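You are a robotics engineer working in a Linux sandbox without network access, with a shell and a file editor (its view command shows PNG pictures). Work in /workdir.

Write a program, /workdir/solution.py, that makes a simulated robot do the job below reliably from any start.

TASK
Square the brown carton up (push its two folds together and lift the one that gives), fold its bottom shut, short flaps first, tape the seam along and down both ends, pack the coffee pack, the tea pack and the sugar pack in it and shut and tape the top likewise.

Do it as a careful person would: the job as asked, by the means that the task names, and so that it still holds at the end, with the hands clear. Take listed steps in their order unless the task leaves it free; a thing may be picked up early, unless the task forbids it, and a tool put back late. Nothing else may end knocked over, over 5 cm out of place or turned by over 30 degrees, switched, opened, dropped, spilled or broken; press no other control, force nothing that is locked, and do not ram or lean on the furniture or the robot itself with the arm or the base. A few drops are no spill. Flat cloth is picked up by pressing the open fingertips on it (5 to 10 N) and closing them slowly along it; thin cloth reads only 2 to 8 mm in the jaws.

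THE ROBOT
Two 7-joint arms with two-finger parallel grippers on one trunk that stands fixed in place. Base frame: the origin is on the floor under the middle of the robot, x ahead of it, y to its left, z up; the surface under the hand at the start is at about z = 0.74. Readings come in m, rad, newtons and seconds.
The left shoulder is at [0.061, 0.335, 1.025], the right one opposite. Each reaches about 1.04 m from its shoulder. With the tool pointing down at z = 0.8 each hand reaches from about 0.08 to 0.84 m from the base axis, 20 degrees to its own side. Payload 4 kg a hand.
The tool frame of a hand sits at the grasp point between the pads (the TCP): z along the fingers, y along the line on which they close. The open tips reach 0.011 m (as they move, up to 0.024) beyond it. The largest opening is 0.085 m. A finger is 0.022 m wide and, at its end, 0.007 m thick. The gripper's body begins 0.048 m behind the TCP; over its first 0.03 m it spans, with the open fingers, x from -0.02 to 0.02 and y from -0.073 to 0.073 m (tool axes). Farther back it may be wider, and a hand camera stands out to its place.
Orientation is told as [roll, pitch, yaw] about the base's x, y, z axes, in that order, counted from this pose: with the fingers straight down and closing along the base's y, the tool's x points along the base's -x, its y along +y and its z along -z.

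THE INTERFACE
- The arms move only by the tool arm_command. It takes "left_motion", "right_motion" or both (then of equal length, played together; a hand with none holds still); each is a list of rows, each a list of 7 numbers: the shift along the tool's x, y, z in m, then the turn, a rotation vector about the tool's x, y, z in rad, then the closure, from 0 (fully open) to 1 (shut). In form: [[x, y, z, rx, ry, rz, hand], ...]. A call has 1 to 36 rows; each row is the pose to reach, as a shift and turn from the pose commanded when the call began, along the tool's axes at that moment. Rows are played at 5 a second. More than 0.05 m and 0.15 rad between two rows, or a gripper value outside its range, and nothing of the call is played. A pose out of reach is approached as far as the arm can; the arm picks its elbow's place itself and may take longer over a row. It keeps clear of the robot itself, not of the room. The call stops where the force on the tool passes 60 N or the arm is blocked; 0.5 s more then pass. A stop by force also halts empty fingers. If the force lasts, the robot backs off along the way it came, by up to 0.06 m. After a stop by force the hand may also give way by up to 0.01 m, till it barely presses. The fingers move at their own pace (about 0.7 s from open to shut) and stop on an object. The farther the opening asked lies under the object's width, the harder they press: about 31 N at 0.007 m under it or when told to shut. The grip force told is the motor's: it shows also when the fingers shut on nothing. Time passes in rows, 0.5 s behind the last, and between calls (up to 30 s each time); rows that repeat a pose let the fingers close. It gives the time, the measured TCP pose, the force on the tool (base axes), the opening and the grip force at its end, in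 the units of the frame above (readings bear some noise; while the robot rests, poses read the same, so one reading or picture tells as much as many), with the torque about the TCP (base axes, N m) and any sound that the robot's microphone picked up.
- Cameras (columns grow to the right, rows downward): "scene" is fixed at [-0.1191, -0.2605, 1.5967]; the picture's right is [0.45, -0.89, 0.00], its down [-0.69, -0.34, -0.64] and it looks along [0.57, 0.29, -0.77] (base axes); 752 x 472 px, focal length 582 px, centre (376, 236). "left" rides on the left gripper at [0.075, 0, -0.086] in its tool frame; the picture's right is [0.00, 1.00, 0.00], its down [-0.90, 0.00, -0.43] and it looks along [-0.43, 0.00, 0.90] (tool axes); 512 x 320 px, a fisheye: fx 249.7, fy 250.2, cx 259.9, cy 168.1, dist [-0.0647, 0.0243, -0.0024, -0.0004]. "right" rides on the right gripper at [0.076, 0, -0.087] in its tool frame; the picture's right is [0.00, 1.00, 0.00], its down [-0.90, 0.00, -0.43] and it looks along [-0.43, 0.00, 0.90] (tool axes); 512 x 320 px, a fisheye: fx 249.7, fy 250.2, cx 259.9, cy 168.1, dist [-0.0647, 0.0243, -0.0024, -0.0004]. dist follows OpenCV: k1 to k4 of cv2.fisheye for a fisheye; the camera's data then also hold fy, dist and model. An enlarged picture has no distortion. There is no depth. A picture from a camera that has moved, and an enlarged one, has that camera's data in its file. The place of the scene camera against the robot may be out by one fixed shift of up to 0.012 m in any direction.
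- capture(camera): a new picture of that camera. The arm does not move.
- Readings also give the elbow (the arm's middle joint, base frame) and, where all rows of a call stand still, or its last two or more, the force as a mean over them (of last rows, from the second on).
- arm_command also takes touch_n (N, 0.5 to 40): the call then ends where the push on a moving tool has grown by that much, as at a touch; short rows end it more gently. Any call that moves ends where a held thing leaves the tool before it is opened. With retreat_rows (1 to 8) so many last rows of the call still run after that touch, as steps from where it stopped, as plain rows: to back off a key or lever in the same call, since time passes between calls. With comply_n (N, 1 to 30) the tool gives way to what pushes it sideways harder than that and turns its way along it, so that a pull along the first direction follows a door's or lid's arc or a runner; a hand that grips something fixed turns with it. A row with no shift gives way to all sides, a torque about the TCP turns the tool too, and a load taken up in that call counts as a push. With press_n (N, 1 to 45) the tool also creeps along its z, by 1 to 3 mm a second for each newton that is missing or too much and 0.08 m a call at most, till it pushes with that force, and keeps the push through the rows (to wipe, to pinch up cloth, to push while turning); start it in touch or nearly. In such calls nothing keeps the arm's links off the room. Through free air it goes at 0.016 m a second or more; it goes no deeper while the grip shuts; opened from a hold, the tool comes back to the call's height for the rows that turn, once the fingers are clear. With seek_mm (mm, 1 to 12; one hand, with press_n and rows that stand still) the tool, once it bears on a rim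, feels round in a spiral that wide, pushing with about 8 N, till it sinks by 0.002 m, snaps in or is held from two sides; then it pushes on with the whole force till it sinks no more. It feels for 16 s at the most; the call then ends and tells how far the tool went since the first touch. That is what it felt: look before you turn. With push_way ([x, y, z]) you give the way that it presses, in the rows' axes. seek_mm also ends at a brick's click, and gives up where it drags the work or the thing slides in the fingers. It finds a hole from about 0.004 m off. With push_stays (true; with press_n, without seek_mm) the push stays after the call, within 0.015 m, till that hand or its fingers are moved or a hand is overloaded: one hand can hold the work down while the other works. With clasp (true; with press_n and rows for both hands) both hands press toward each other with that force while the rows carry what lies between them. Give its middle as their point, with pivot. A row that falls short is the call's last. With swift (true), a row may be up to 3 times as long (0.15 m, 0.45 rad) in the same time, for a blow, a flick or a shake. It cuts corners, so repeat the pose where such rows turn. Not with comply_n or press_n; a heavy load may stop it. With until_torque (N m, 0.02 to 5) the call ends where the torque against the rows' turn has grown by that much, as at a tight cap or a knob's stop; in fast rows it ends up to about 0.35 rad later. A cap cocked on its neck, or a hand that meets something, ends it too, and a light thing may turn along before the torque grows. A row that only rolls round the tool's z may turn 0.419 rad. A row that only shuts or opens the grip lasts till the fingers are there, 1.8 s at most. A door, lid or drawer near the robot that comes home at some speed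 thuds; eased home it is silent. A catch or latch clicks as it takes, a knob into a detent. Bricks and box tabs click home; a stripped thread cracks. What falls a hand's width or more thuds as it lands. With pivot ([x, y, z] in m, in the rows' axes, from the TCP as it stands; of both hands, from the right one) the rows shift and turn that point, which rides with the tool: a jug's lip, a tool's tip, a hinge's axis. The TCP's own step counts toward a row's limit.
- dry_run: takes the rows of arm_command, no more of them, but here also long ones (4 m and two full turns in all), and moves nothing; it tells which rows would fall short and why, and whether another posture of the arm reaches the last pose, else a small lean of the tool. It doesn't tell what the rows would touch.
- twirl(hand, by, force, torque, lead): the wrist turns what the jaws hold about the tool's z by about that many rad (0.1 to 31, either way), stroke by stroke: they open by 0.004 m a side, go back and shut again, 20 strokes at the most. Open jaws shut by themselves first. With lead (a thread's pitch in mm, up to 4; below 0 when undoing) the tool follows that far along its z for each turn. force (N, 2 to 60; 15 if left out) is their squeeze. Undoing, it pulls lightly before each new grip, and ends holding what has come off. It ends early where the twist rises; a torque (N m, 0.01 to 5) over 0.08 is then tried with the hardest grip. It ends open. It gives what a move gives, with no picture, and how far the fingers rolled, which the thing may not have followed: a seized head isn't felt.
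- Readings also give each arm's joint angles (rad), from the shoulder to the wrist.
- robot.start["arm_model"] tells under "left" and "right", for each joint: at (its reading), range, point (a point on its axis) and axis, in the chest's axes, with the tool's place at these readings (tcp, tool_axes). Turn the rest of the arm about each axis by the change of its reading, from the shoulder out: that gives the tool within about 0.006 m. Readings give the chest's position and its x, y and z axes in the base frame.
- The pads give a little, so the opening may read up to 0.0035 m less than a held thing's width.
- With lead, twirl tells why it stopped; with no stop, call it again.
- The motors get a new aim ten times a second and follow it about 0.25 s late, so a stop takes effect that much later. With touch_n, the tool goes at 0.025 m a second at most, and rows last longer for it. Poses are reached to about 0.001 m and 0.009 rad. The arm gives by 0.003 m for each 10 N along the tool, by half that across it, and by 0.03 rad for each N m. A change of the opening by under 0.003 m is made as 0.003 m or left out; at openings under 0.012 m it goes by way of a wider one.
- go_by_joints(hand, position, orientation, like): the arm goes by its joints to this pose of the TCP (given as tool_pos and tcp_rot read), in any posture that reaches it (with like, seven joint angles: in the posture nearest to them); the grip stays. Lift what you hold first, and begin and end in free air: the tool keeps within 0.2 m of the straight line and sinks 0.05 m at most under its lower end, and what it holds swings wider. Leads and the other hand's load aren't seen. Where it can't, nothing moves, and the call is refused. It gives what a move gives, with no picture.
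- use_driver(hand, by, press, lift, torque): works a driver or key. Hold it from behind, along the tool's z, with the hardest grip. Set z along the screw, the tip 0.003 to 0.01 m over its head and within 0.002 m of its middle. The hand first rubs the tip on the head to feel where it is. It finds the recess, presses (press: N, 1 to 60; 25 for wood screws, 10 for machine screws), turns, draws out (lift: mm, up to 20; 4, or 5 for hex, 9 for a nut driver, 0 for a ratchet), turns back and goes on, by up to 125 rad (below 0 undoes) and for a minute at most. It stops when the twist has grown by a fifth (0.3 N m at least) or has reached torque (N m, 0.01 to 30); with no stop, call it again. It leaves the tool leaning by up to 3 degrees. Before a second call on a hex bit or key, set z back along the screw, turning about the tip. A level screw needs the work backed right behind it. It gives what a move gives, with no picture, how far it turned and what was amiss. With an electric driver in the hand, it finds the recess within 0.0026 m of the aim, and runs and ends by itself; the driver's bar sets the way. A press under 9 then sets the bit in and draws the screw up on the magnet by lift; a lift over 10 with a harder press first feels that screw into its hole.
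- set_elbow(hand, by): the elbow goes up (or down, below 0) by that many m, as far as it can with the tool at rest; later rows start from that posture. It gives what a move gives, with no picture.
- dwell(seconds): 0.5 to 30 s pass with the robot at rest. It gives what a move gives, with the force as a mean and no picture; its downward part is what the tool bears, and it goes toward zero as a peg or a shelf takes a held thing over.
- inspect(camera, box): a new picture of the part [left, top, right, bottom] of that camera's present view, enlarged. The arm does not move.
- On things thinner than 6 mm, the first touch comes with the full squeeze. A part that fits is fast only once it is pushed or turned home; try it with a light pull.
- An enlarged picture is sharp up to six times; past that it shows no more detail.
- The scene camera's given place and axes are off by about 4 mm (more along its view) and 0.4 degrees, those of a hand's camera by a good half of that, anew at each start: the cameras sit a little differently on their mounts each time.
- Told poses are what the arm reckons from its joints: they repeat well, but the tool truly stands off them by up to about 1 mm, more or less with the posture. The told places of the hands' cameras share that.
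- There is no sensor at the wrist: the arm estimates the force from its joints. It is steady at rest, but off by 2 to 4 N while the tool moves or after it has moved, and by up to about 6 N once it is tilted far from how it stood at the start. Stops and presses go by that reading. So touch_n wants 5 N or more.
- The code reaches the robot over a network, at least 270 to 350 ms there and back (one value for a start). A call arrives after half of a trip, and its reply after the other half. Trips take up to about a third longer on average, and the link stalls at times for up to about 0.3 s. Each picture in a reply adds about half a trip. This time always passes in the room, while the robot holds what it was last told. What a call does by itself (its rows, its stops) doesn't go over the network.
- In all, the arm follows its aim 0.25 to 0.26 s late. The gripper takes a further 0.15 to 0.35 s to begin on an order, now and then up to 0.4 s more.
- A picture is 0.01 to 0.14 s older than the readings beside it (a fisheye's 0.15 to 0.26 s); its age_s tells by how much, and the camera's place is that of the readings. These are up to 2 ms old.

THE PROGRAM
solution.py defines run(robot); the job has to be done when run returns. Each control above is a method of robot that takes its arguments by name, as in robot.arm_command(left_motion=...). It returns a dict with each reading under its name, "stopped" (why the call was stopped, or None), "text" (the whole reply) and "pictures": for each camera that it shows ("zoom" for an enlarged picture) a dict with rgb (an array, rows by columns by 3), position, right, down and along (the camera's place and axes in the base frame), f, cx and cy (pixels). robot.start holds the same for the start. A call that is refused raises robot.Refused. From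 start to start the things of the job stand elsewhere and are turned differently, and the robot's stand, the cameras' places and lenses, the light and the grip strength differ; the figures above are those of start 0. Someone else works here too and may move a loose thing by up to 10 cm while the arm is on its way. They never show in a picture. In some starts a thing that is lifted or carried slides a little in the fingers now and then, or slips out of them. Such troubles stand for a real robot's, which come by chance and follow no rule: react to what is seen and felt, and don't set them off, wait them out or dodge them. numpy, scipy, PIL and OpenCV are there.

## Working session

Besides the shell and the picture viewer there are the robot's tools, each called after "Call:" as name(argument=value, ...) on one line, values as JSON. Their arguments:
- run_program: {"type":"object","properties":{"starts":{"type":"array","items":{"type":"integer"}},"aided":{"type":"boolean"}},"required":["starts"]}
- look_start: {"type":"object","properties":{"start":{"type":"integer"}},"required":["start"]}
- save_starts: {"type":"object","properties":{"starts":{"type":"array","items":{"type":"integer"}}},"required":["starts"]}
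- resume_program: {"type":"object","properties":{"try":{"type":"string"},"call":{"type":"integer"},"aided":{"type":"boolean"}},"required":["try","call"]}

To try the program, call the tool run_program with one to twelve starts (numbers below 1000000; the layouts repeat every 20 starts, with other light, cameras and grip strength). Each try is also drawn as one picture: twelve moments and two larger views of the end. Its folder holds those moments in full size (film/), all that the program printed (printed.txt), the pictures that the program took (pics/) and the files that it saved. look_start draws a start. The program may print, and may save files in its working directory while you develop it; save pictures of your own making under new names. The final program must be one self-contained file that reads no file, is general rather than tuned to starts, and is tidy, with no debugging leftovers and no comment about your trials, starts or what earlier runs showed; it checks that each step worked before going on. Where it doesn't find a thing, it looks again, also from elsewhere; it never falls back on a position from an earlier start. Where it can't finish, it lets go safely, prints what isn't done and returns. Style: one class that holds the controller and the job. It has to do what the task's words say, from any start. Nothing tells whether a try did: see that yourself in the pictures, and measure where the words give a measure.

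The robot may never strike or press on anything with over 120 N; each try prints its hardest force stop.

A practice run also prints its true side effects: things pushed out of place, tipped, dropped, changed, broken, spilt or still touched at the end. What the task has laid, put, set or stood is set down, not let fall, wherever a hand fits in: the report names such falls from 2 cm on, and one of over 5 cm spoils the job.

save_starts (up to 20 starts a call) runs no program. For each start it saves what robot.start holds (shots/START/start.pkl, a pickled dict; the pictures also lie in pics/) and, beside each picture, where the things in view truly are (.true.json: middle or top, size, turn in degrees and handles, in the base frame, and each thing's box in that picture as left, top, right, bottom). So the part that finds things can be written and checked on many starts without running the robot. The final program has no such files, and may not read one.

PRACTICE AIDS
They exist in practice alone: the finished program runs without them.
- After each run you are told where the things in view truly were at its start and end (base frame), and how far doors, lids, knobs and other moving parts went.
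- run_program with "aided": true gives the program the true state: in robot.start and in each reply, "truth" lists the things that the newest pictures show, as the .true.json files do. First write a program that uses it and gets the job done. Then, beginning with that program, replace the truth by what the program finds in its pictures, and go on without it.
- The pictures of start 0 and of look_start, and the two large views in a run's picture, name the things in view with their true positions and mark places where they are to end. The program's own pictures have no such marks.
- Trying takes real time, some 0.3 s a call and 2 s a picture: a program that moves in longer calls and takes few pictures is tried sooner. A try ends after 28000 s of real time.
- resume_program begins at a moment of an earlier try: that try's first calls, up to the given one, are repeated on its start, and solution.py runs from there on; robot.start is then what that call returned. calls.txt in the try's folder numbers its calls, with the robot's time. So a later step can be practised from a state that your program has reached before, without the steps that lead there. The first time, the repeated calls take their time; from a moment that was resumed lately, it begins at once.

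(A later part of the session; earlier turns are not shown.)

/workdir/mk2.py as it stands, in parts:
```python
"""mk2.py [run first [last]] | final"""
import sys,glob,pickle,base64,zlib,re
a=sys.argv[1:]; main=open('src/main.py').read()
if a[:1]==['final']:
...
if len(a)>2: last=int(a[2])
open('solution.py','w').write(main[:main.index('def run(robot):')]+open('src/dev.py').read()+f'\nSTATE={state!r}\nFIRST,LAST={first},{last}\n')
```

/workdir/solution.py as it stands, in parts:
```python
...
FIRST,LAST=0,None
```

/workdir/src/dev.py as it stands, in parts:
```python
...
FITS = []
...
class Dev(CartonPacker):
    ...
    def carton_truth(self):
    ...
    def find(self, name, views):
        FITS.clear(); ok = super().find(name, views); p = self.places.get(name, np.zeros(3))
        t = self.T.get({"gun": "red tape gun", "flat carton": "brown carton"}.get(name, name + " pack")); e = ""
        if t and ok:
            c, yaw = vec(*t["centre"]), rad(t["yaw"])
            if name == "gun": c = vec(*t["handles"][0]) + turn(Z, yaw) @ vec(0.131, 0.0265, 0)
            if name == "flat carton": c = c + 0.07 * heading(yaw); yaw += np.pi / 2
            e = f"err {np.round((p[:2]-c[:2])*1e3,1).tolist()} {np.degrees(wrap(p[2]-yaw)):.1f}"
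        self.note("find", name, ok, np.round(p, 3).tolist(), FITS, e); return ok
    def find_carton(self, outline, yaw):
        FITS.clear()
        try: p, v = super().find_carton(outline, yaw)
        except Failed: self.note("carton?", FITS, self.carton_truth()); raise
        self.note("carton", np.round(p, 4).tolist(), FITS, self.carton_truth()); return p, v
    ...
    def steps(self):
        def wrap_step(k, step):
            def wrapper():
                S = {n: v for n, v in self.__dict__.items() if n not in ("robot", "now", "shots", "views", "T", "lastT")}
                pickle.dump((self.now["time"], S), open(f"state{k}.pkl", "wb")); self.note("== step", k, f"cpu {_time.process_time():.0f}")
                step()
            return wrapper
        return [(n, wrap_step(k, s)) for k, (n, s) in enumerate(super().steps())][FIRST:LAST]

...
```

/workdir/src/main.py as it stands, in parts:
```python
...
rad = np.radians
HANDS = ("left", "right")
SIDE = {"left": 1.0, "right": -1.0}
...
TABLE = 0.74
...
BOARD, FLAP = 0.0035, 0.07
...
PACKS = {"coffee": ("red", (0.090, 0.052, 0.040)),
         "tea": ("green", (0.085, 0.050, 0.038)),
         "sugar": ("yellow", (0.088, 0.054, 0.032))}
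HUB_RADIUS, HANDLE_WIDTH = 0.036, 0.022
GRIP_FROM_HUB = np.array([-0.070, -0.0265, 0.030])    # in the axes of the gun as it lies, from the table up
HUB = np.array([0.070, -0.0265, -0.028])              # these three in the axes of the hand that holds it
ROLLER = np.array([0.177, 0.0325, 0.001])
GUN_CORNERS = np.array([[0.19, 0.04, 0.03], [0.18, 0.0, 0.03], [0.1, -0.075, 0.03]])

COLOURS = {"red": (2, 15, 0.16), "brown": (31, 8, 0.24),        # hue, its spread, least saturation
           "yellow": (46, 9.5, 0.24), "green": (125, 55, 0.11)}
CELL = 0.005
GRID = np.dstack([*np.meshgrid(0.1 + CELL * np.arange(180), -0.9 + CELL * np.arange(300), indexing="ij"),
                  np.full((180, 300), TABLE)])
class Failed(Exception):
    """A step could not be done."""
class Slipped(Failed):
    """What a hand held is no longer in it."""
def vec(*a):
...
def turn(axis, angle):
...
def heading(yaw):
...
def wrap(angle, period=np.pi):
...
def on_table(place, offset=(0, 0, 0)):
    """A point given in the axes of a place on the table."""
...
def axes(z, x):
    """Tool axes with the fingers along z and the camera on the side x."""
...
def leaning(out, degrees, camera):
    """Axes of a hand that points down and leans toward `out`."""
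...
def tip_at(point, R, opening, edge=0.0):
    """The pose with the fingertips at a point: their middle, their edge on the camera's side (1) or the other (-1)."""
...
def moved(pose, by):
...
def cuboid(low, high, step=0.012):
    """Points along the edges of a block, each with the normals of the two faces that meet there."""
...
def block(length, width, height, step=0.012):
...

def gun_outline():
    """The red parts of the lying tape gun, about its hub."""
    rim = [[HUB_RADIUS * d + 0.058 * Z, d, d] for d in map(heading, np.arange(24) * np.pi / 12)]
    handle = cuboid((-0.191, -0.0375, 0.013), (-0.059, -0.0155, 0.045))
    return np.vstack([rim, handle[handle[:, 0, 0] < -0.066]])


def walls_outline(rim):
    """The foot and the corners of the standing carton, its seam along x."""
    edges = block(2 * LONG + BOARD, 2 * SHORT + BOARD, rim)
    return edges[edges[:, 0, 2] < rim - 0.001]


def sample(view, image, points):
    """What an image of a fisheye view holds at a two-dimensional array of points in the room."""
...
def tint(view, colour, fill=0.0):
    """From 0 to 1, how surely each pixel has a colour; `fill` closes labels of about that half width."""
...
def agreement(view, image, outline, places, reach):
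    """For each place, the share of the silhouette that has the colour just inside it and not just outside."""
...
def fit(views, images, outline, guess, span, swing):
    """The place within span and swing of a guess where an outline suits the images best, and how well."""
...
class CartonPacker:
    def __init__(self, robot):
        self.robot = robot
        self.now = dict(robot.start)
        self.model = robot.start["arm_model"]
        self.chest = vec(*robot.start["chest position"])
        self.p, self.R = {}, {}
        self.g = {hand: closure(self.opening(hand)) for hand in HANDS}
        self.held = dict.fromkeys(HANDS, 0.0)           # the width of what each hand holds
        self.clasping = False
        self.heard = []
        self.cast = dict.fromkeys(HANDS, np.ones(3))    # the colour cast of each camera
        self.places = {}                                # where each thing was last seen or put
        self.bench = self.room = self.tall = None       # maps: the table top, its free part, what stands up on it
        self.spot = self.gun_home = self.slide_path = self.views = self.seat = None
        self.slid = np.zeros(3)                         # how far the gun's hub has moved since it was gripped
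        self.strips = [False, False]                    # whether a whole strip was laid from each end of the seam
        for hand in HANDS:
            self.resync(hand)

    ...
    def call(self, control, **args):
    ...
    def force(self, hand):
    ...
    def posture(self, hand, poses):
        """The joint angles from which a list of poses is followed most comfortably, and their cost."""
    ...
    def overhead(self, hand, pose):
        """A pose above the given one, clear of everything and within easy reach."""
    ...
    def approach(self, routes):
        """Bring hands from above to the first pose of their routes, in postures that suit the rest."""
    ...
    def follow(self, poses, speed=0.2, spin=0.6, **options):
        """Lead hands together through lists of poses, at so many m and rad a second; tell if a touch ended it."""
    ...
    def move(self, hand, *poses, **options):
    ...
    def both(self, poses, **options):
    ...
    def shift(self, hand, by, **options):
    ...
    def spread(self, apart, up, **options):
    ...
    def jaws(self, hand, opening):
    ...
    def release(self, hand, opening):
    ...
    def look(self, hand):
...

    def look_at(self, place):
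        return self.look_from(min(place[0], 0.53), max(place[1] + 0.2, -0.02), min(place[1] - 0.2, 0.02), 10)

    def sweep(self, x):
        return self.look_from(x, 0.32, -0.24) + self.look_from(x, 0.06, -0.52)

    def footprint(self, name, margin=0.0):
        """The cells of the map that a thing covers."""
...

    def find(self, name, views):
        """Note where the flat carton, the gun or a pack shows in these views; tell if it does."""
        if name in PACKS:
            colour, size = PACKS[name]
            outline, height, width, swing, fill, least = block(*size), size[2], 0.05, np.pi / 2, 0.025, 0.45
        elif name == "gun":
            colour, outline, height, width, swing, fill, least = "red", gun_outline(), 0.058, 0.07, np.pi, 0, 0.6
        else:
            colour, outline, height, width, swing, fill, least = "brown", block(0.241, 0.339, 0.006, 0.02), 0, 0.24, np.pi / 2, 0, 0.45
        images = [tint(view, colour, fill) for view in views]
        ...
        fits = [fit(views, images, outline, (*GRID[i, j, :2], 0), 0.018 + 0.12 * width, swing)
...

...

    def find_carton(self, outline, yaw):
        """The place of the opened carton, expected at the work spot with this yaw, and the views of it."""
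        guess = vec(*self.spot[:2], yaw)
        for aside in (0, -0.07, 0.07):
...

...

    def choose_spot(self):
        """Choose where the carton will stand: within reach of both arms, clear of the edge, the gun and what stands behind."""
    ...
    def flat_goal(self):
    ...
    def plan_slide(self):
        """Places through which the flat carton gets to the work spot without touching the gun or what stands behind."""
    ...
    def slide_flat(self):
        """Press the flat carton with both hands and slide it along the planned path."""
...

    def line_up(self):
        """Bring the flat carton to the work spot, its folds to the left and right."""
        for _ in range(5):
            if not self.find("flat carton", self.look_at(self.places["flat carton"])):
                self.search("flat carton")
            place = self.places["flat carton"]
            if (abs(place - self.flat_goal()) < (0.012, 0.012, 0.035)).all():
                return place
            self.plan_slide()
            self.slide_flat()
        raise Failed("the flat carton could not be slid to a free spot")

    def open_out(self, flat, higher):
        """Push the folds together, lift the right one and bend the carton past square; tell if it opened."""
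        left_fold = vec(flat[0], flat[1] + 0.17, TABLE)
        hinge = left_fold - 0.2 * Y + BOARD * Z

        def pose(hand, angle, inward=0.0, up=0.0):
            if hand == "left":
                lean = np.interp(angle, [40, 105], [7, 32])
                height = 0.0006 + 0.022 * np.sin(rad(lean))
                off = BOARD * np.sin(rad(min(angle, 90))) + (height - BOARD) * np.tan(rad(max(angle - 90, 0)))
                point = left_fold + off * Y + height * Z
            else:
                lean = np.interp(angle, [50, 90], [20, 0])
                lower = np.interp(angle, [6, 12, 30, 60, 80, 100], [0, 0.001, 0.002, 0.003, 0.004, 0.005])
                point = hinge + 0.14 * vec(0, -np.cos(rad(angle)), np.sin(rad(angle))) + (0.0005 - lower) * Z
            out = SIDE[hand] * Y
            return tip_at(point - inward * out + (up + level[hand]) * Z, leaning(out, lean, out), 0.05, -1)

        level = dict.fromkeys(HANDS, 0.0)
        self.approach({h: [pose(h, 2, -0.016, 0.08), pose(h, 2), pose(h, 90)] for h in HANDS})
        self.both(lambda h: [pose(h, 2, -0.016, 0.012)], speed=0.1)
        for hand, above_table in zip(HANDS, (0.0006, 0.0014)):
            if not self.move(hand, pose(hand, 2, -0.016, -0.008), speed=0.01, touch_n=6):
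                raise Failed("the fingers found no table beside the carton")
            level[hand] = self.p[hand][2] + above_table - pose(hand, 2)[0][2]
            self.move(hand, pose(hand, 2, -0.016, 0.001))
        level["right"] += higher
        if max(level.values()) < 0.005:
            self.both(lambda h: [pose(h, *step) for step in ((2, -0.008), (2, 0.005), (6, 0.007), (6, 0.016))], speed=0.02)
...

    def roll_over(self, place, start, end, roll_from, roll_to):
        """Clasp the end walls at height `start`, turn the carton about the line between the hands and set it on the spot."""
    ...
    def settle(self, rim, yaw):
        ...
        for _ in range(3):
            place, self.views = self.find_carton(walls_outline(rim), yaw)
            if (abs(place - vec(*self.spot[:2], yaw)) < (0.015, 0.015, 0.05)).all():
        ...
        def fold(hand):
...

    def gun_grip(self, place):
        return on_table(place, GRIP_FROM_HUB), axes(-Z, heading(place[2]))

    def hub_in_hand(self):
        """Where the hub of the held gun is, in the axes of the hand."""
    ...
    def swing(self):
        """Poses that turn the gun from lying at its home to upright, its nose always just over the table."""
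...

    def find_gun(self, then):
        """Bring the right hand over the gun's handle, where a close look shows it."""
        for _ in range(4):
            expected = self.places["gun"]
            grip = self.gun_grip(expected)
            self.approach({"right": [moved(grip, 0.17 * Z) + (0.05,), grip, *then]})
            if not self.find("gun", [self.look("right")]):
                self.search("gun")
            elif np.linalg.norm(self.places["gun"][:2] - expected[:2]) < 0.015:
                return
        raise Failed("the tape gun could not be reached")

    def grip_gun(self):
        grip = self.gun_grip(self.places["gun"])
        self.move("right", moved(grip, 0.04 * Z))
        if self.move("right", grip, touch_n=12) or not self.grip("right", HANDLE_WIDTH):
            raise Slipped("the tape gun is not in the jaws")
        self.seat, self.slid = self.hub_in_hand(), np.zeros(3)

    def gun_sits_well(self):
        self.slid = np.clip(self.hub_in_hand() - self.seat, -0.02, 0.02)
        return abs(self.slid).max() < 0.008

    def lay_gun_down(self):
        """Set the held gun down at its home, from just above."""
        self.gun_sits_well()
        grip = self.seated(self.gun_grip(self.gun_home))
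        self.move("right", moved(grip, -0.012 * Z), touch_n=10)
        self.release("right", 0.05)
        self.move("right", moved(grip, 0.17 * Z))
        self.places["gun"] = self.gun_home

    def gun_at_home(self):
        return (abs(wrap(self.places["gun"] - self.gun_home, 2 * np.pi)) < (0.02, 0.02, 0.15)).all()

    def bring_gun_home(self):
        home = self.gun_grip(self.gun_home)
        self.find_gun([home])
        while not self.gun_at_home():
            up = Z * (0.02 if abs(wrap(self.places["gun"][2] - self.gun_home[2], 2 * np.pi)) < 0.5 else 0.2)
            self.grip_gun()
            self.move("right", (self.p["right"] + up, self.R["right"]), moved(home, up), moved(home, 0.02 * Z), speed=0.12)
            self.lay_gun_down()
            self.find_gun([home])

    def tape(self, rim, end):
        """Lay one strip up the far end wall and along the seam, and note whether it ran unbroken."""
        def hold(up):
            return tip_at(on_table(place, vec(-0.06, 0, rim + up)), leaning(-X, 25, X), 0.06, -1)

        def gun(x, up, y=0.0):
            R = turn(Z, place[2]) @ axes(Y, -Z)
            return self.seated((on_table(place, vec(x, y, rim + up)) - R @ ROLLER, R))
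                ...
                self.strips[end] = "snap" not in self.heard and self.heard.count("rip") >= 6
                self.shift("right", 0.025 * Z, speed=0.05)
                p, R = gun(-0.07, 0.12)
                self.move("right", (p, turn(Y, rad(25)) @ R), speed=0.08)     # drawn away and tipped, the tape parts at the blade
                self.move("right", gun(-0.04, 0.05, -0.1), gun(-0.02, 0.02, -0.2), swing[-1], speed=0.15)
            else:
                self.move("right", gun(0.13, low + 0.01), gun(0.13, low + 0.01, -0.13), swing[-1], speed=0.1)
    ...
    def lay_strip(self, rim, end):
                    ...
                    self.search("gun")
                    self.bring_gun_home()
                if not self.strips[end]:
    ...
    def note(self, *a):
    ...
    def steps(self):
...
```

```bash
cd /workdir
grep -l thud runs/0[12]*/printed.txt runs/03[0-6]*/printed.txt; python3 sv.py 038_start15 637-690 4 0.62 0,1,2,3,4,5,6,7
```

```text
runs/028_start5/printed.txtTraceback (most recent call last):
  File "/workdir/sv.py", line 9, in <module>
    if a[3]: S=eval('S['+a[3]+']') if ':' in a[3] else [S[int(i)] for i in a[3].split(',')]
                                                        ~^^^^^^^^
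IndexError: list index out of range
```

View /workdir/tmp/a.png

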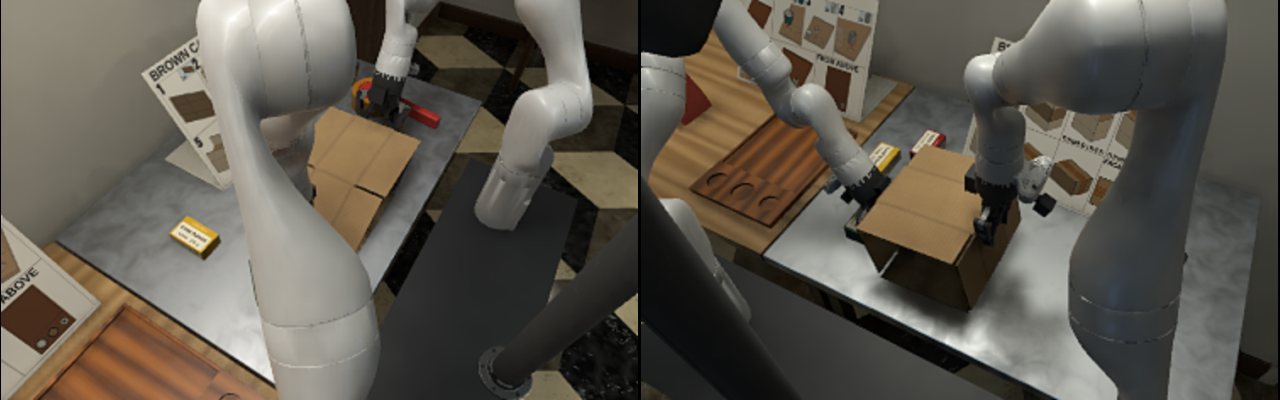

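```bash
cd /workdir; python3 sv.py 038_start15 630-660 3 0.8 1:4; python3 - <<'EOF'
from PIL import Image
import glob
a=Image.open('tmp/a.png'); b=Image.open('runs/028_start5/film.png'); b=b.crop((0,600,1280,1000))
im=Image.new('RGB',(1280,a.height+400)); im.paste(a,(0,0)); im.paste(b,(0,a.height)); im.save('tmp/a.png')
EOF
```

```text
3
```

View /workdir/tmp/a.png

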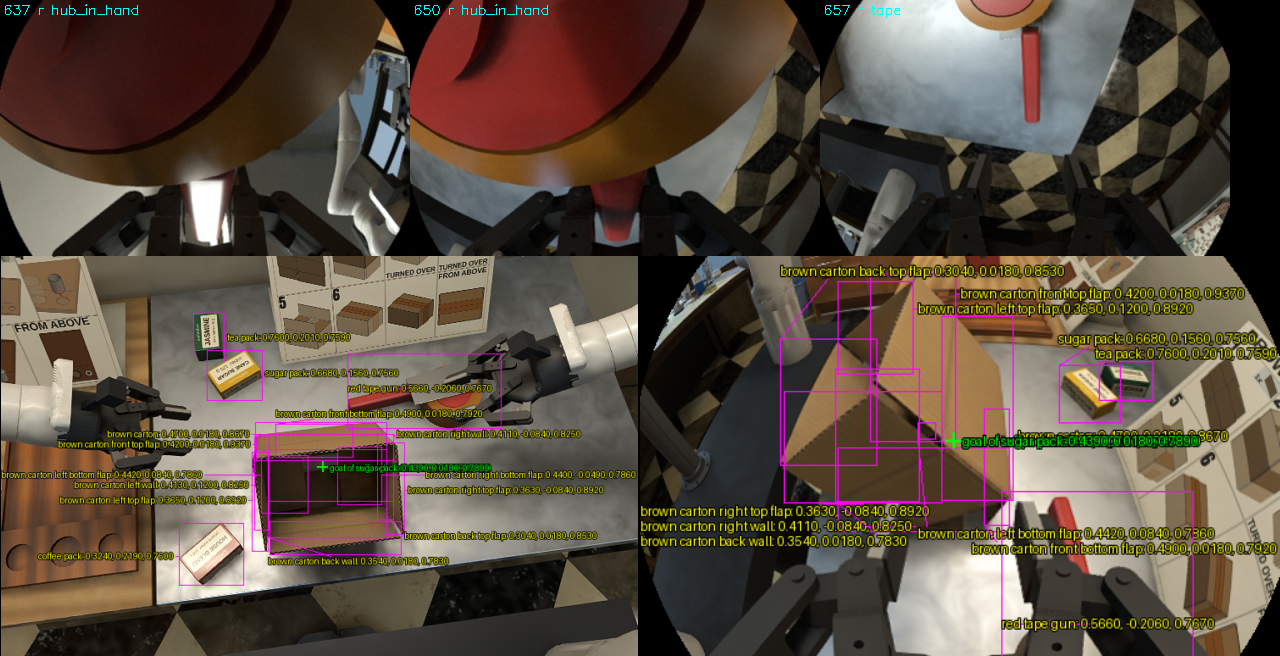

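```bash
cd /workdir; python3 lg.py 038 15 590 810 "carton|tape|hub" | cut -c1-120; sed -n '/^63[0-9]\|^64/p' /dev/null; awk '$2>620 && $2<660' runs/038_start15/calls.txt | tr '\n' ';'
```

```text
599 carton [0.4432,-0.1475,0.0295] [0.79] true [0.441,-0.076,0.861] -178 bbf=90 bw=93 fbf=90 lbf=90 lw=87 rbf=90 rw=87
618 tape l[0.3855,-0.1499,0.9345] F[-1.4,-0.9,9.7] w0.0607
624 hub [ 69.7 -26.7 -20.6] T [-0.04  0.5   0.  ] grip 40.9
632 tape r[0.4367,-0.3809,0.9501] F[-1.0,-0.1,-4.9] w0.0221
632 hub [ 69.5 -26.4 -21.1] T [ 0.39 -0.15  0.1 ] grip 40.8
637 tape r[0.6055,-0.1433,1.0277] F[0.0,0.0,-7.7] w0.0215
637 hub [ 72.7 -20.  -47.9] T [ 0.22 -0.7   0.03] grip 41.2
643 tape r[0.4357,-0.381,0.9524] F[0.0,1.0,0.8] w0.0215
650 tape r[0.4359,-0.6125,0.7897] F[-1.7,0.7,-4.2] w0.0215
650 hub [ 73.4 -19.2 -48.2] T [-0.31 -0.16  0.16] grip 41.0
The hands look for the tape gun,because the tape gun is not at its place.
701 hub [ 68.8 -26.7 -20.6] T [-0.08 -0.02  0.02] grip 40.9
703 hub [ 68.7 -26.3 -20.6] T [-0.1   0.16  0.03] grip 41.1
728 carton [0.4435,-0.141,0.1024] [0.79] true [0.436,-0.071,0.861] -174 bbf=90 bw=93 fbf=90 lbf=90 lw=87 rbf=90 rw=87
781 carton [0.441,-0.149,0.0] [0.75] true [0.44,-0.078,0.861] -180 bbf=90 bw=93 fbf=90 lbf=90 lw=87 rbf=90 rw=87
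801 tape l[0.3834,-0.1494,0.9347] F[-1.1,-1.0,8.7] w0.0607
807 hub [ 68.9 -26.8 -20.9] T [-0.09  0.25 -0.05] grip 41.1
203 622.4 s arm_command;204 624.2 s arm_command;205 624.6 s capture;206 632.1 s arm_command;207 632.5 s capture;208 637.3 s arm_command;209 637.7 s capture;210 642.9 s arm_command;211 650.2 s arm_command;212 650.6 s capture;213 653.4 s arm_command;214 655.0 s arm_command;215 656.9 s arm_command;216 657.2 s capture;217 659.0 s arm_command;
```

```bash
cd /workdir; python3 - <<'EOF'
s=open('src/main.py').read()

# ---------- outlines
a=s.index("def gun_outline():"); b=s.index("def walls_outline")
s=s[:a]+'''def ring(radius, height):
    return np.array([[radius * d + height * Z, d, d] for d in map(heading, np.arange(24) * np.pi / 12)])


def gun_outline():
    """The red parts of the lying tape gun, about its hub."""
    handle = cuboid((-0.191, -0.0375, 0.013), (-0.059, -0.0155, 0.045))
    return np.vstack([ring(HUB_RADIUS, 0.058), handle[handle[:, 0, 0] < -0.066]])


def tube_outline(degrees):
    """The carton lying on its front wall, opened by this angle, about the middle of that wall."""
    c, s = np.cos(rad(degrees)), np.sin(rad(degrees))
    shear = np.array([[1, 0, 0], [0, 1, -c], [0, 0, s]])
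    edges = block(0.241, 0.2 + 2 * BOARD * s, 0.14 + 2 * BOARD * s)
    normals = edges[:, 1:] @ np.linalg.inv(shear)
    return np.concatenate([edges[:, :1] @ shear.T, normals / np.linalg.norm(normals, axis=2, keepdims=True)], 1)


'''+s[b:]

# ---------- find
a=s.index("    def find(self, name, views):"); b=s.index("    def find_carton(self")
s=s[:a]+'''    def best_place(self, views, colour, outline, width, swing=np.pi / 2, fill=0.0):
        """Try an outline on the patches of its colour that are about this wide; the best place and its score."""
        images = [tint(view, colour, fill) for view in views]
        seen = np.max([sample(v, i, GRID + outline[:, 0, 2].max() * Z) for v, i in zip(views, images)], 0) * self.bench
        peak = cv2.GaussianBlur(seen, (0, 0), 0.4 * width / CELL) - cv2.GaussianBlur(seen, (0, 0), 1.2 * width / CELL)
        tops = np.argwhere((peak == cv2.dilate(peak, np.ones((9, 9), np.uint8))) & (peak > 0.08))
        fits = [fit(views, images, outline, (*GRID[i, j, :2], 0), 0.018 + 0.12 * width, swing)
                for i, j in sorted(tops, key=lambda top: -peak[top[0], top[1]])[:4]]
        place, score = max(fits, key=lambda f: f[1], default=(np.zeros(3), 0))
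        return vec(place[0], place[1], wrap(place[2], 2 * swing)), score

    def gun_place(self, views):
        """The place of the gun's hub, whether it shows, and whether the gun lies plate up."""
        place, score = self.best_place(views, "red", gun_outline(), 0.07, np.pi)
        if score > 0.72:
            return place, True, False
        place, score = self.best_place(views, "red", cuboid((-0.066, -0.011, 0.011), (0.066, 0.011, 0.043)), 0.09)
        hubs = np.array([[*on_table((place[0], place[1], yaw), (0.125, -0.0265, 0))[:2], yaw] for yaw in place[2] + vec(0, np.pi)])
        roll = np.max([agreement(view, tint(view, "tape"), ring(0.054, 0.045), hubs, 0.008) for view in views], 0)
        return hubs[roll.argmax()], score > 0.6 and roll.max() > 0.3, True

    def find(self, name, views):
        """Note where the flat carton, the gun or a pack shows in these views; tell if it does."""
        if name == "gun":
            place, found, self.upturned = self.gun_place(views)
        else:
            place, score = (self.best_place(views, PACKS[name][0], block(*PACKS[name][1]), 0.05, fill=0.025) if name in PACKS
                            else self.best_place(views, "brown", block(0.241, 0.339, 0.006, 0.02), 0.24))
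            found = score > 0.45
        if found:
            self.places[name] = place
        return found

    def search(self, name):
        """Look for a thing all over the table, from its middle, then farther out, then nearer."""
        if not any(self.find(name, self.sweep(x)) for x in (0.45, 0.54, 0.36)):
            raise Failed(f"the {name} is nowhere to be seen")

'''+s[b:]
s=s.replace('''COLOURS = {"red": (2, 15, 0.16), "brown": (31, 8, 0.24),        # hue, its spread, least saturation
''','''COLOURS = {"red": (2, 15, 0.16), "brown": (31, 8, 0.24), "tape": (30, 12, 0.35),      # hue, its spread, least saturation
''')
s=s.replace('''        self.slid = np.zeros(3)                         # how far''','''        self.upturned = False                           # whether the gun was last seen lying plate up
        self.slid = np.zeros(3)                         # how far''')

# ---------- squaring
a=s.index("    def line_up(self):"); b=s.index("    def roll_over(self")
s=s[:a]+'''    def line_up(self):
        """Bring the flat carton to the work spot, its folds to the left and right; the place of its front wall."""
        for _ in range(5):
            if not self.find("flat carton", self.look_at(self.places["flat carton"])):
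                self.search("flat carton")
            place = self.places["flat carton"]
            if (abs(place - self.flat_goal()) < (0.012, 0.012, 0.035)).all():
                return vec(*on_table(place, 0.07 * Y)[:2], place[2])
            self.plan_slide()
            self.slide_flat()
        raise Failed("the flat carton could not be slid to a free spot")

    def open_out(self, place, opened, higher):
        """Push the folds together and lift the right one, then bend the carton past square so that it stays."""
        left = heading(place[2] + np.pi / 2)
        level = dict.fromkeys(HANDS, 0.0)

        def slant(degrees):
            return Z * np.sin(rad(degrees)) - left * np.cos(rad(degrees))

        def right_fold(angle):
            return on_table(place, vec(0, -0.1, BOARD)) + 0.14 * slant(angle)

        def tips(hand, angle, inward=0.0, up=0.0):
            """The edges of the fingertips against a fold."""
            if hand == "left":
                lean = np.interp(angle, [40, 105], [7, 32])
                height = 0.0006 + 0.022 * np.sin(rad(lean))
                off = BOARD * np.sin(rad(min(angle, 90))) + (height - BOARD) * np.tan(rad(max(angle - 90, 0)))
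                point = on_table(place, vec(0, 0.1 + off, height))
            else:
                lean = np.interp(angle, [50, 90], [20, 0])
                point = right_fold(angle) + (0.0005 - np.interp(angle, [6, 12, 30, 60, 100], [0, 0.001, 0.002, 0.003, 0.005])) * Z
            out = SIDE[hand] * left
            return tip_at(point - inward * out + (up + level[hand]) * Z, leaning(out, lean, out), 0.05, -1)

        def astride(angle, back=-0.002, opening=0.04):
            """The right jaws astride the right fold, a fingertip on each of its walls."""
            lean = min(62, 90 - angle / 2)
            R = leaning(-left, lean, heading(place[2]))
            corner = right_fold(angle) + BOARD / np.sin(rad(angle / 2)) * slant(angle / 2)
            lower = corner - 0.04 * np.sin(rad(lean)) / np.sin(rad(angle)) * slant(angle)
            return tip_at(lower + 0.02 * slant(180 - lean) - back * R[:, 2], R, opening)

        hands = HANDS if opened < 30 else ("left",)
        self.approach({h: [tips(h, 2, -0.016, 0.08), tips(h, 2), tips(h, 90)] for h in hands})
        self.follow({h: [tips(h, 2, -0.016, 0.012)] for h in hands}, speed=0.1)
        for hand, above_table in zip(hands, (0.0006, 0.0014 + higher)):
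            if not self.move(hand, tips(hand, 2, -0.016, -0.008), speed=0.01, touch_n=6):
                raise Failed("the fingers found no table beside the carton")
            level[hand] = self.p[hand][2] + above_table - tips(hand, 2)[0][2]
            self.move(hand, tips(hand, 2, -0.016, 0.001))
        if level["left"] > 0.002 or level["right"] > 0.003 + higher:
            return
        if opened < 30:
            self.both(lambda h: [tips(h, *step) for step in ((2, -0.008), (2, 0.005), (6, 0.007), (6, 0.016))], speed=0.02)
            self.both(lambda h: [tips(h, *step) for step in ((12, 0.016), (20, 0.01), (30, 0.007), (40, 0.006))], speed=0.03)
            self.call("dwell", seconds=0.5)
            if self.force("left")[1] - self.force("right")[1] > 32:
                return self.spread(0.025, 0, speed=0.03)
            self.both(lambda h: [tips(h, a, np.interp(a, [50, 90], [0.005, 0.002])) for a in range(50, 91, 10)], speed=0.04)
            self.call("dwell", seconds=3)
            self.both(lambda h: [*(tips(h, a) for a in (75, 60, 45)), tips(h, 45, -0.02 * (h == "right"))], speed=0.06)
            opened = 45
        self.approach({"right": [astride(opened, 0.06, 0.075), astride(opened), astride(90), astride(135)]})
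        self.follow({"left": [tips("left", opened)] * 2, "right": [astride(opened, 0.004, 0.075), astride(opened + 5)]}, speed=0.04)
        angles = np.linspace(opened + 5, 105, 7)
        self.follow({"left": [tips("left", a) for a in angles], "right": [astride(a) for a in angles]}, speed=0.04)
        self.move("left", tips("left", 105, -0.012, 0.002), speed=0.015)
        self.move("left", tips("left", 105, -0.05, 0.04), tips("left", 105, -0.14, 0.08))
        self.move("right", *(astride(a) for a in range(110, 136, 5)), speed=0.04)
        self.call("dwell", seconds=3)
        self.move("right", *(astride(a, 0) for a in range(130, 89, -10)), astride(90, 0.04), speed=0.04)

    def square_up(self):
        """Open the flat carton to a square tube and stand that on its top flaps."""
        opened = 0
        for higher in (0, 0.001, -0.0007, 0.002, 0):
            if opened < 15:
                place = self.line_up()
            self.open_out(place, opened, higher)
            views = self.look_at(self.spot)
            images = [tint(view, "brown") for view in views]
            place, score, opened = max(((*fit(views, images, tube_outline(angle), place, 0.07, 0.3), angle)
                                        for angle in (5, 20, 35, 50, 65, 80, 90)), key=lambda f: f[1])
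            opened *= score > 0.5
            if opened >= 80:
                self.slide_path = []
                return self.roll_over(place, 0.0735, 0.1225, 30, 120)
        raise Failed("the carton's folds did not give")

'''+s[b:]
s=s.replace('''    def find_carton(self, outline, yaw):
        """The place of the opened carton, expected at the work spot with this yaw, and the views of it."""
        guess = vec(*self.spot[:2], yaw)''','''    def find_carton(self, rim, yaw):
        """The place of the standing carton, expected at the work spot with this yaw, and the views of it."""
        guess, outline = vec(*self.spot[:2], yaw), walls_outline(rim)''')
s=s.replace("self.find_carton(walls_outline(rim), yaw)","self.find_carton(rim, yaw)")

# ---------- gun
s=s.replace('''    def gun_grip(self, place):
        return on_table(place, GRIP_FROM_HUB), axes(-Z, heading(place[2]))
''','''    def gun_grip(self, place, upturned=False):
        return on_table(place, HANDLE_END if upturned else GRIP_FROM_HUB), axes(-Z, heading(place[2]))
''')
s=s.replace('''GRIP_FROM_HUB = np.array([-0.070, -0.0265, 0.030])    # in the axes of the gun as it lies, from the table up
''','''GRIP_FROM_HUB = np.array([-0.070, -0.0265, 0.030])    # in the axes of the gun as it lies, from the table up
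HANDLE_END = np.array([-0.166, 0.0265, 0.028])        # likewise, where it lies plate up
''')
a=s.index("    def find_gun(self, then):"); b=s.index("    def gun_sits_well(self")
s=s[:a]+'''    def find_gun(self, then):
        """Bring the right hand over the gun's handle, where a close look shows it."""
        for _ in range(4):
            expected = self.places["gun"]
            p, R = self.gun_grip(expected, self.upturned)
            self.approach({"right": [(p + 0.17 * Z, R, 0.05), (p, R), *then]})
            if not self.find("gun", [self.look("right")]):
                self.search("gun")
            elif (abs(wrap(self.places["gun"] - expected, 2 * np.pi)) < (0.012, 0.012, 0.15)).all():
                return
        raise Failed("the tape gun could not be reached")

    def grip_gun(self):
        grip = self.gun_grip(self.places["gun"], self.upturned)
        self.move("right", moved(grip, 0.04 * Z))
        if self.move("right", grip, touch_n=12) or not self.grip("right", HANDLE_WIDTH):
            raise Slipped("the tape gun is not in the jaws")
        self.seat, self.slid = self.hub_in_hand(), np.zeros(3)

    def turn_gun_over(self):
        """Lift the upturned gun by its handle's end, so that it swings down in the jaws, and draw it out on its other side."""
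        length, over = 0.275, vec(self.spot[0], self.spot[1] - 0.33, TABLE)

        def pose(back, height, lean):
            return over - back * X + height * Z, leaning(-X, lean, -X)

        p, R = self.gun_grip(self.places["gun"], True)
        height = 0.33 if p[1] < self.spot[1] - 0.1 else 0.5
        turning = min(([(over + height * Z, axes(-Z, heading(yaw))) for yaw in np.linspace(self.places["gun"][2], end, 5)]
                       for end in (-np.pi, np.pi)), key=lambda poses: self.posture("right", [(p, R), *poses])[1])
        self.find_gun(turning)
        self.grip_gun()
        self.jaws("right", HANDLE_WIDTH - 0.003)
        self.move("right", (p + 0.25 * Z, R), moved(self.overhead("right", (p, R)), (height - 0.35) * Z), *turning, speed=0.12)
        self.jaws("right", 0.01)
        self.move("right", pose(0, 0.33, 0), pose(0, 0.3, 60), speed=0.1, spin=0.5)
        self.move("right", pose(0, 0.21, 60), touch_n=7)
        height = self.p["right"][2] - TABLE
        steep = np.arcsin(min(height / length, 0.99))
        self.move("right", *(pose(1.15 * length * (np.cos(a) - np.cos(steep)), 0.03 + (height - 0.03) * np.sin(a) / np.sin(steep),
                                  np.interp(a, [0.3, 0.8], [0, 60])) for a in np.linspace(steep, 0, 9)), speed=0.06, spin=0.4)
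        self.release("right", 0.05)
        self.shift("right", 0.1 * Z)
        self.search("gun")

'''+s[b:]
a=s.index("    def gun_at_home(self):"); b=s.index("    def tape(self")
s=s[:a]+'''    def gun_at_home(self):
        return not self.upturned and (abs(wrap(self.places["gun"] - self.gun_home, 2 * np.pi)) < (0.02, 0.02, 0.15)).all()

    def bring_gun_home(self):
        home = self.gun_grip(self.gun_home)
        self.search("gun")
        for _ in range(5):
            if self.upturned:
                self.turn_gun_over()
                continue
            self.find_gun([home])
            if self.gun_at_home():
                return
            up = Z * (0.02 if abs(wrap(self.places["gun"][2] - self.gun_home[2], 2 * np.pi)) < 0.6 else 0.2)
            self.grip_gun()
            self.move("right", (self.p["right"] + up, self.R["right"]), moved(home, up), moved(home, 0.02 * Z), speed=0.15)
            self.lay_gun_down()
        raise Failed("the tape gun could not be put back")

'''+s[b:]
s=s.replace('''                    self.search("gun")
                    self.bring_gun_home()''','''                    self.bring_gun_home()''')
s=s.replace('''                self.shift("right", 0.025 * Z, speed=0.05)
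                p, R = gun(-0.07, 0.12)
                self.move("right", (p, turn(Y, rad(25)) @ R), speed=0.08)     # drawn away and tipped, the tape parts at the blade
                self.move("right", gun(-0.04, 0.05, -0.1), gun(-0.02, 0.02, -0.2), swing[-1], speed=0.15)
''','''                p, R = gun(-0.075, 0.09)
                self.move("right", gun(-0.088, 0.03), (p, turn(Y, rad(20)) @ R), speed=0.1)     # drawn away and tipped, the tape parts
                self.move("right", gun(-0.05, 0.035, -0.08), gun(-0.03, 0.0, -0.15), swing[-1], speed=0.2)
''')
open('src/main.py','w').write(s)

d=open('src/dev.py').read()
d=d.replace("def find_carton(self, outline, yaw):","def find_carton(self, rim, yaw):").replace("super().find_carton(outline, yaw)","super().find_carton(rim, yaw)")
d=d.replace('''        self.note("find", name, ok,''','''        self.note("find", name + "(up)" * (name == "gun" and self.upturned), ok,''')
d=d.replace('''    def choose_spot(self):''','''    def look_at(self, place):
        self.T = {}; return super().look_at(place)
    def roll_over(self, place, *a):
        self.note("roll", np.round(place, 4).tolist(), FITS[-7:], self.carton_truth()); super().roll_over(place, *a)
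    def open_out(self, place, *a):
        self.note("open", np.round(place, 4).tolist(), a, FITS[-7:], self.carton_truth()); super().open_out(place, *a)
    def choose_spot(self):''')
d=d.replace('''        return [(n, wrap_step(k, s)) for k, (n, s) in enumerate(super().steps())][FIRST:LAST]''','''        return [(n, wrap_step(k, s)) for k, (n, s) in enumerate(super().steps())][FIRST:LAST] + [("extra", lambda: extra(self))]''')
open('src/dev.py','w').write(d)
m=open('mk2.py').read()
m=m.replace("+f'\\nSTATE=","+(open(os.environ['X']).read() if 'X' in os.environ else '\\ndef extra(self): pass\\n')+f'\\nSTATE=").replace("import sys,","import os,sys,")
open('mk2.py','w').write(m)
EOF
python3 mk2.py - 0 3; python3 -c "import ast;ast.parse(open('/workdir/solution.py').read())"; tail -4 solution.py | cut -c1-100
```

```text
def extra(self): pass

STATE=None
FIRST,LAST=0,3
```

Call:
run_program(starts=[0,18], aided=true)

```text
start 0: the program ran to its end; ended at 294 s after 110 calls; force stops 0; side effects: none; picture: runs/039_start0/film.png
truly, at the start (base frame, m): brown carton middle [0.347, 0.003, 0.742], turned -96.0 degrees; coffee pack middle [0.525, 0.168, 0.76], turned -167.0 degrees; brown carton inside top [0.303, 0.008, 0.813], turned -96.0 degrees; tea pack middle [0.363, 0.199, 0.759], turned -129.0 degrees; sugar pack middle [0.533, 0.271, 0.756], turned 118.0 degrees; setting leaflet middle [0.734, 0.63, 0.873], turned -90.0 degrees; serving board middle [0.43, 0.515, 0.748], turned -90.0 degrees; brown carton back top flap middle [0.417, -0.146, 0.751], turned to 0.0 degrees (shut 90.0, open 0.0); brown carton front top flap middle [0.433, -0.007, 0.742], turned to 0.0 degrees (shut 90.0, open 0.0); brown carton left top flap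 middle [0.432, 0.024, 0.748], turned to 0.0 degrees (shut 90.0, open 0.0); brown carton back wall middle [0.331, -0.136, 0.751], turned to 178.0 degrees (shut 90.0, open 0.0); carton leaflet middle [0.706, -0.095, 0.873], turned -94.0 degrees; brown carton left wall middle [0.35, 0.033, 0.748], turned to 2.0 degrees (shut 90.0, open 0.0); brown carton back bottom flap middle [0.245, -0.126, 0.751], turned to 0.0 degrees (shut 90.0, open 0.0); brown carton left bottom flap middle [0.268, 0.042, 0.748], turned to 0.0 degrees (shut 90.0, open 0.0); brown carton front bottom flap middle [0.261, 0.013, 0.742], turned to 0.0 degrees (shut 90.0, open 0.0)
truly, at the end (base frame, m): brown carton middle [0.317, 0.017, 0.861], turned -90.0 degrees; coffee pack middle [0.618, 0.205, 0.76], turned 180.0 degrees; brown carton inside top [0.389, 0.017, 0.906], turned -90.0 degrees; tea pack middle [0.364, 0.215, 0.759], turned 179.0 degrees; sugar pack middle [0.534, 0.284, 0.756], turned 180.0 degrees; brown carton left wall middle [0.388, 0.114, 0.861], turned to 85.6 degrees (shut 90.0, open 0.0); brown carton right wall middle [0.389, -0.09, 0.861], turned to 85.6 degrees (shut 90.0, open 0.0); brown carton right bottom flap middle [0.389, -0.09, 0.944], turned to -0.0 degrees (shut 90.0, open 0.0); brown carton left bottom flap middle [0.388, 0.114, 0.944], turned to 0.0 degrees (shut 90.0, open 0.0); brown carton left top flap middle [0.388, 0.114, 0.779], turned to 0.0 degrees (shut 90.0, open 0.0); brown carton right top flap middle [0.389, -0.09, 0.779], turned to -0.0 degrees (shut 90.0, open 0.0); brown carton back wall middle [0.46, 0.007, 0.861], turned to 94.4 degrees (shut 90.0, open 0.0); brown carton back bottom flap middle [0.46, 0.007, 0.948], turned to 0.0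 degrees (shut 90.0, open 0.0); brown carton front bottom flap middle [0.317, 0.017, 0.948], turned to 0.1 degrees (shut 90.0, open 0.0); brown carton front top flap middle [0.317, 0.017, 0.775], turned to 0.1 degrees (shut 90.0, open 0.0); brown carton back top flap middle [0.46, 0.007, 0.775], turned to 0.3 degrees (shut 90.0, open 0.0)
truly, parts that move: brown carton back top flap turns from 90 (shut) to 0 (open) degrees: 0 at the start, 0 to 0.3 on the way, 0.3 at the end; brown carton front top flap turns from 90 (shut) to 0 (open) degrees: 0 at the start, 0 to 0.1 on the way, 0.1 at the end; brown carton left top flap turns from 90 (shut) to 0 (open) degrees: 0 at the start, 0 to 0 on the way, 0 at the end; brown carton back wall turns from 90 (shut) to 0 (open) degrees: 178 at the start, 45 to 178 on the way, 94.4 at the end; brown carton left wall turns from 90 (shut) to 0 (open) degrees: 2 at the start, 2 to 135 on the way, 85.6 at the end; brown carton back bottom flap turns from 90 (shut) to 0 (open) degrees: 0 at the start, 0 to 0 on the way, 0 at the end; brown carton left bottom flap turns from 90 (shut) to 0 (open) degrees: 0 at the start, 0 to 0 on the way, 0 at the end; brown carton front bottom flap turns from 90 (shut) to 0 (open) degrees: 0 at the start, 0 to 0.1 on the way, 0.1 at the end
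all done

start 18: the program ran to its end; ended at 219 s after 74 calls; force stops 0; side effects: carton right is still touched; carton left is still touched; picture: runs/039_start18/film.png
truly, at the start (base frame, m): brown carton middle [0.442, -0.145, 0.742], turned -87.0 degrees; coffee pack middle [0.277, 0.098, 0.76], turned 50.0 degrees; brown carton inside top [0.398, -0.147, 0.813], turned -87.0 degrees; tea pack middle [0.392, 0.074, 0.759], turned 136.0 degrees; sugar pack middle [0.576, 0.069, 0.756], turned 178.0 degrees; brown carton back wall middle [0.449, -0.284, 0.751], turned to 178.0 degrees (shut 90.0, open 0.0); brown carton back top flap middle [0.535, -0.28, 0.751], turned to 0.0 degrees (shut 90.0, open 0.0); brown carton back bottom flap middle [0.363, -0.289, 0.751], turned to 0.0 degrees (shut 90.0, open 0.0); brown carton left top flap middle [0.523, -0.111, 0.748], turned to 0.0 degrees (shut 90.0, open 0.0); carton leaflet middle [0.701, -0.279, 0.873], turned -91.0 degrees; brown carton left wall middle [0.441, -0.115, 0.748], turned to 2.0 degrees (shut 90.0, open 0.0); brown carton front top flap middle [0.529, -0.14, 0.742], turned to 0.0 degrees (shut 90.0, open 0.0); brown carton front bottom flap middle [0.356, -0.149, 0.742], turned to 0.0 degrees (shut 90.0, open 0.0); red tape gun middle [0.423, -0.515, 0.769], turned -9.0 degrees; brown carton left bottom flap middle [0.358, -0.119, 0.748], turned to 0.0 degrees (shut 90.0, open 0.0); serving board middle [0.43, 0.365, 0.748], turned -90.0 degrees
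truly, at the end (base frame, m): brown carton middle [0.321, -0.175, 0.878], turned -92.0 degrees; coffee pack middle [0.277, 0.098, 0.76], turned 50.0 degrees; brown carton inside top [0.393, -0.179, 0.921], turned -92.0 degrees; tea pack middle [0.392, 0.074, 0.759], turned 136.0 degrees; sugar pack middle [0.576, 0.069, 0.756], turned 178.0 degrees; brown carton left wall middle [0.396, -0.067, 0.883], turned to 96.7 degrees (shut 90.0, open 0.0); brown carton right wall middle [0.39, -0.27, 0.872], turned to 96.7 degrees (shut 90.0, open 0.0); brown carton right bottom flap middle [0.391, -0.274, 0.954], turned to -0.0 degrees (shut 90.0, open 0.0); brown carton left bottom flap middle [0.396, -0.071, 0.965], turned to 0.0 degrees (shut 90.0, open 0.0); brown carton left top flap middle [0.395, -0.062, 0.8], turned to 0.0 degrees (shut 90.0, open 0.0); brown carton right top flap middle [0.389, -0.266, 0.79], turned to -0.0 degrees (shut 90.0, open 0.0); brown carton back wall middle [0.464, -0.162, 0.877], turned to 83.3 degrees (shut 90.0, open 0.0); brown carton front bottom flap middle [0.322, -0.179, 0.964], turned to 0.0 degrees (shut 90.0, open 0.0); brown carton back bottom flap middle [0.465, -0.167, 0.963], turned to 0.0 degrees (shut 90.0, open 0.0); brown carton front top flap middle [0.321, -0.17, 0.791], turned to 0.4 degrees (shut 90.0, open 0.0); brown carton back top flap middle [0.464, -0.158, 0.791], turned to 0.2 degrees (shut 90.0, open 0.0)
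truly, parts that move: brown carton back wall turns from 90 (shut) to 0 (open) degrees: 178 at the start, 45.3 to 178 on the way, 83.3 at the end; brown carton back top flap turns from 90 (shut) to 0 (open) degrees: 0 at the start, 0 to 0.2 on the way, 0.2 at the end; brown carton back bottom flap turns from 90 (shut) to 0 (open) degrees: 0 at the start, 0 to 0 on the way, 0 at the end; brown carton left top flap turns from 90 (shut) to 0 (open) degrees: 0 at the start, 0 to 0 on the way, 0 at the end; brown carton left wall turns from 90 (shut) to 0 (open) degrees: 2 at the start, 2 to 134.7 on the way, 96.7 at the end; brown carton front top flap turns from 90 (shut) to 0 (open) degrees: 0 at the start, 0 to 0.4 on the way, 0.4 at the end; brown carton front bottom flap turns from 90 (shut) to 0 (open) degrees: 0 at the start, 0 to 0 on the way, 0 at the end; brown carton left bottom flap turns from 90 (shut) to 0 (open) degrees: 0 at the start, 0 to 0 on the way, 0 at the end
all done
```

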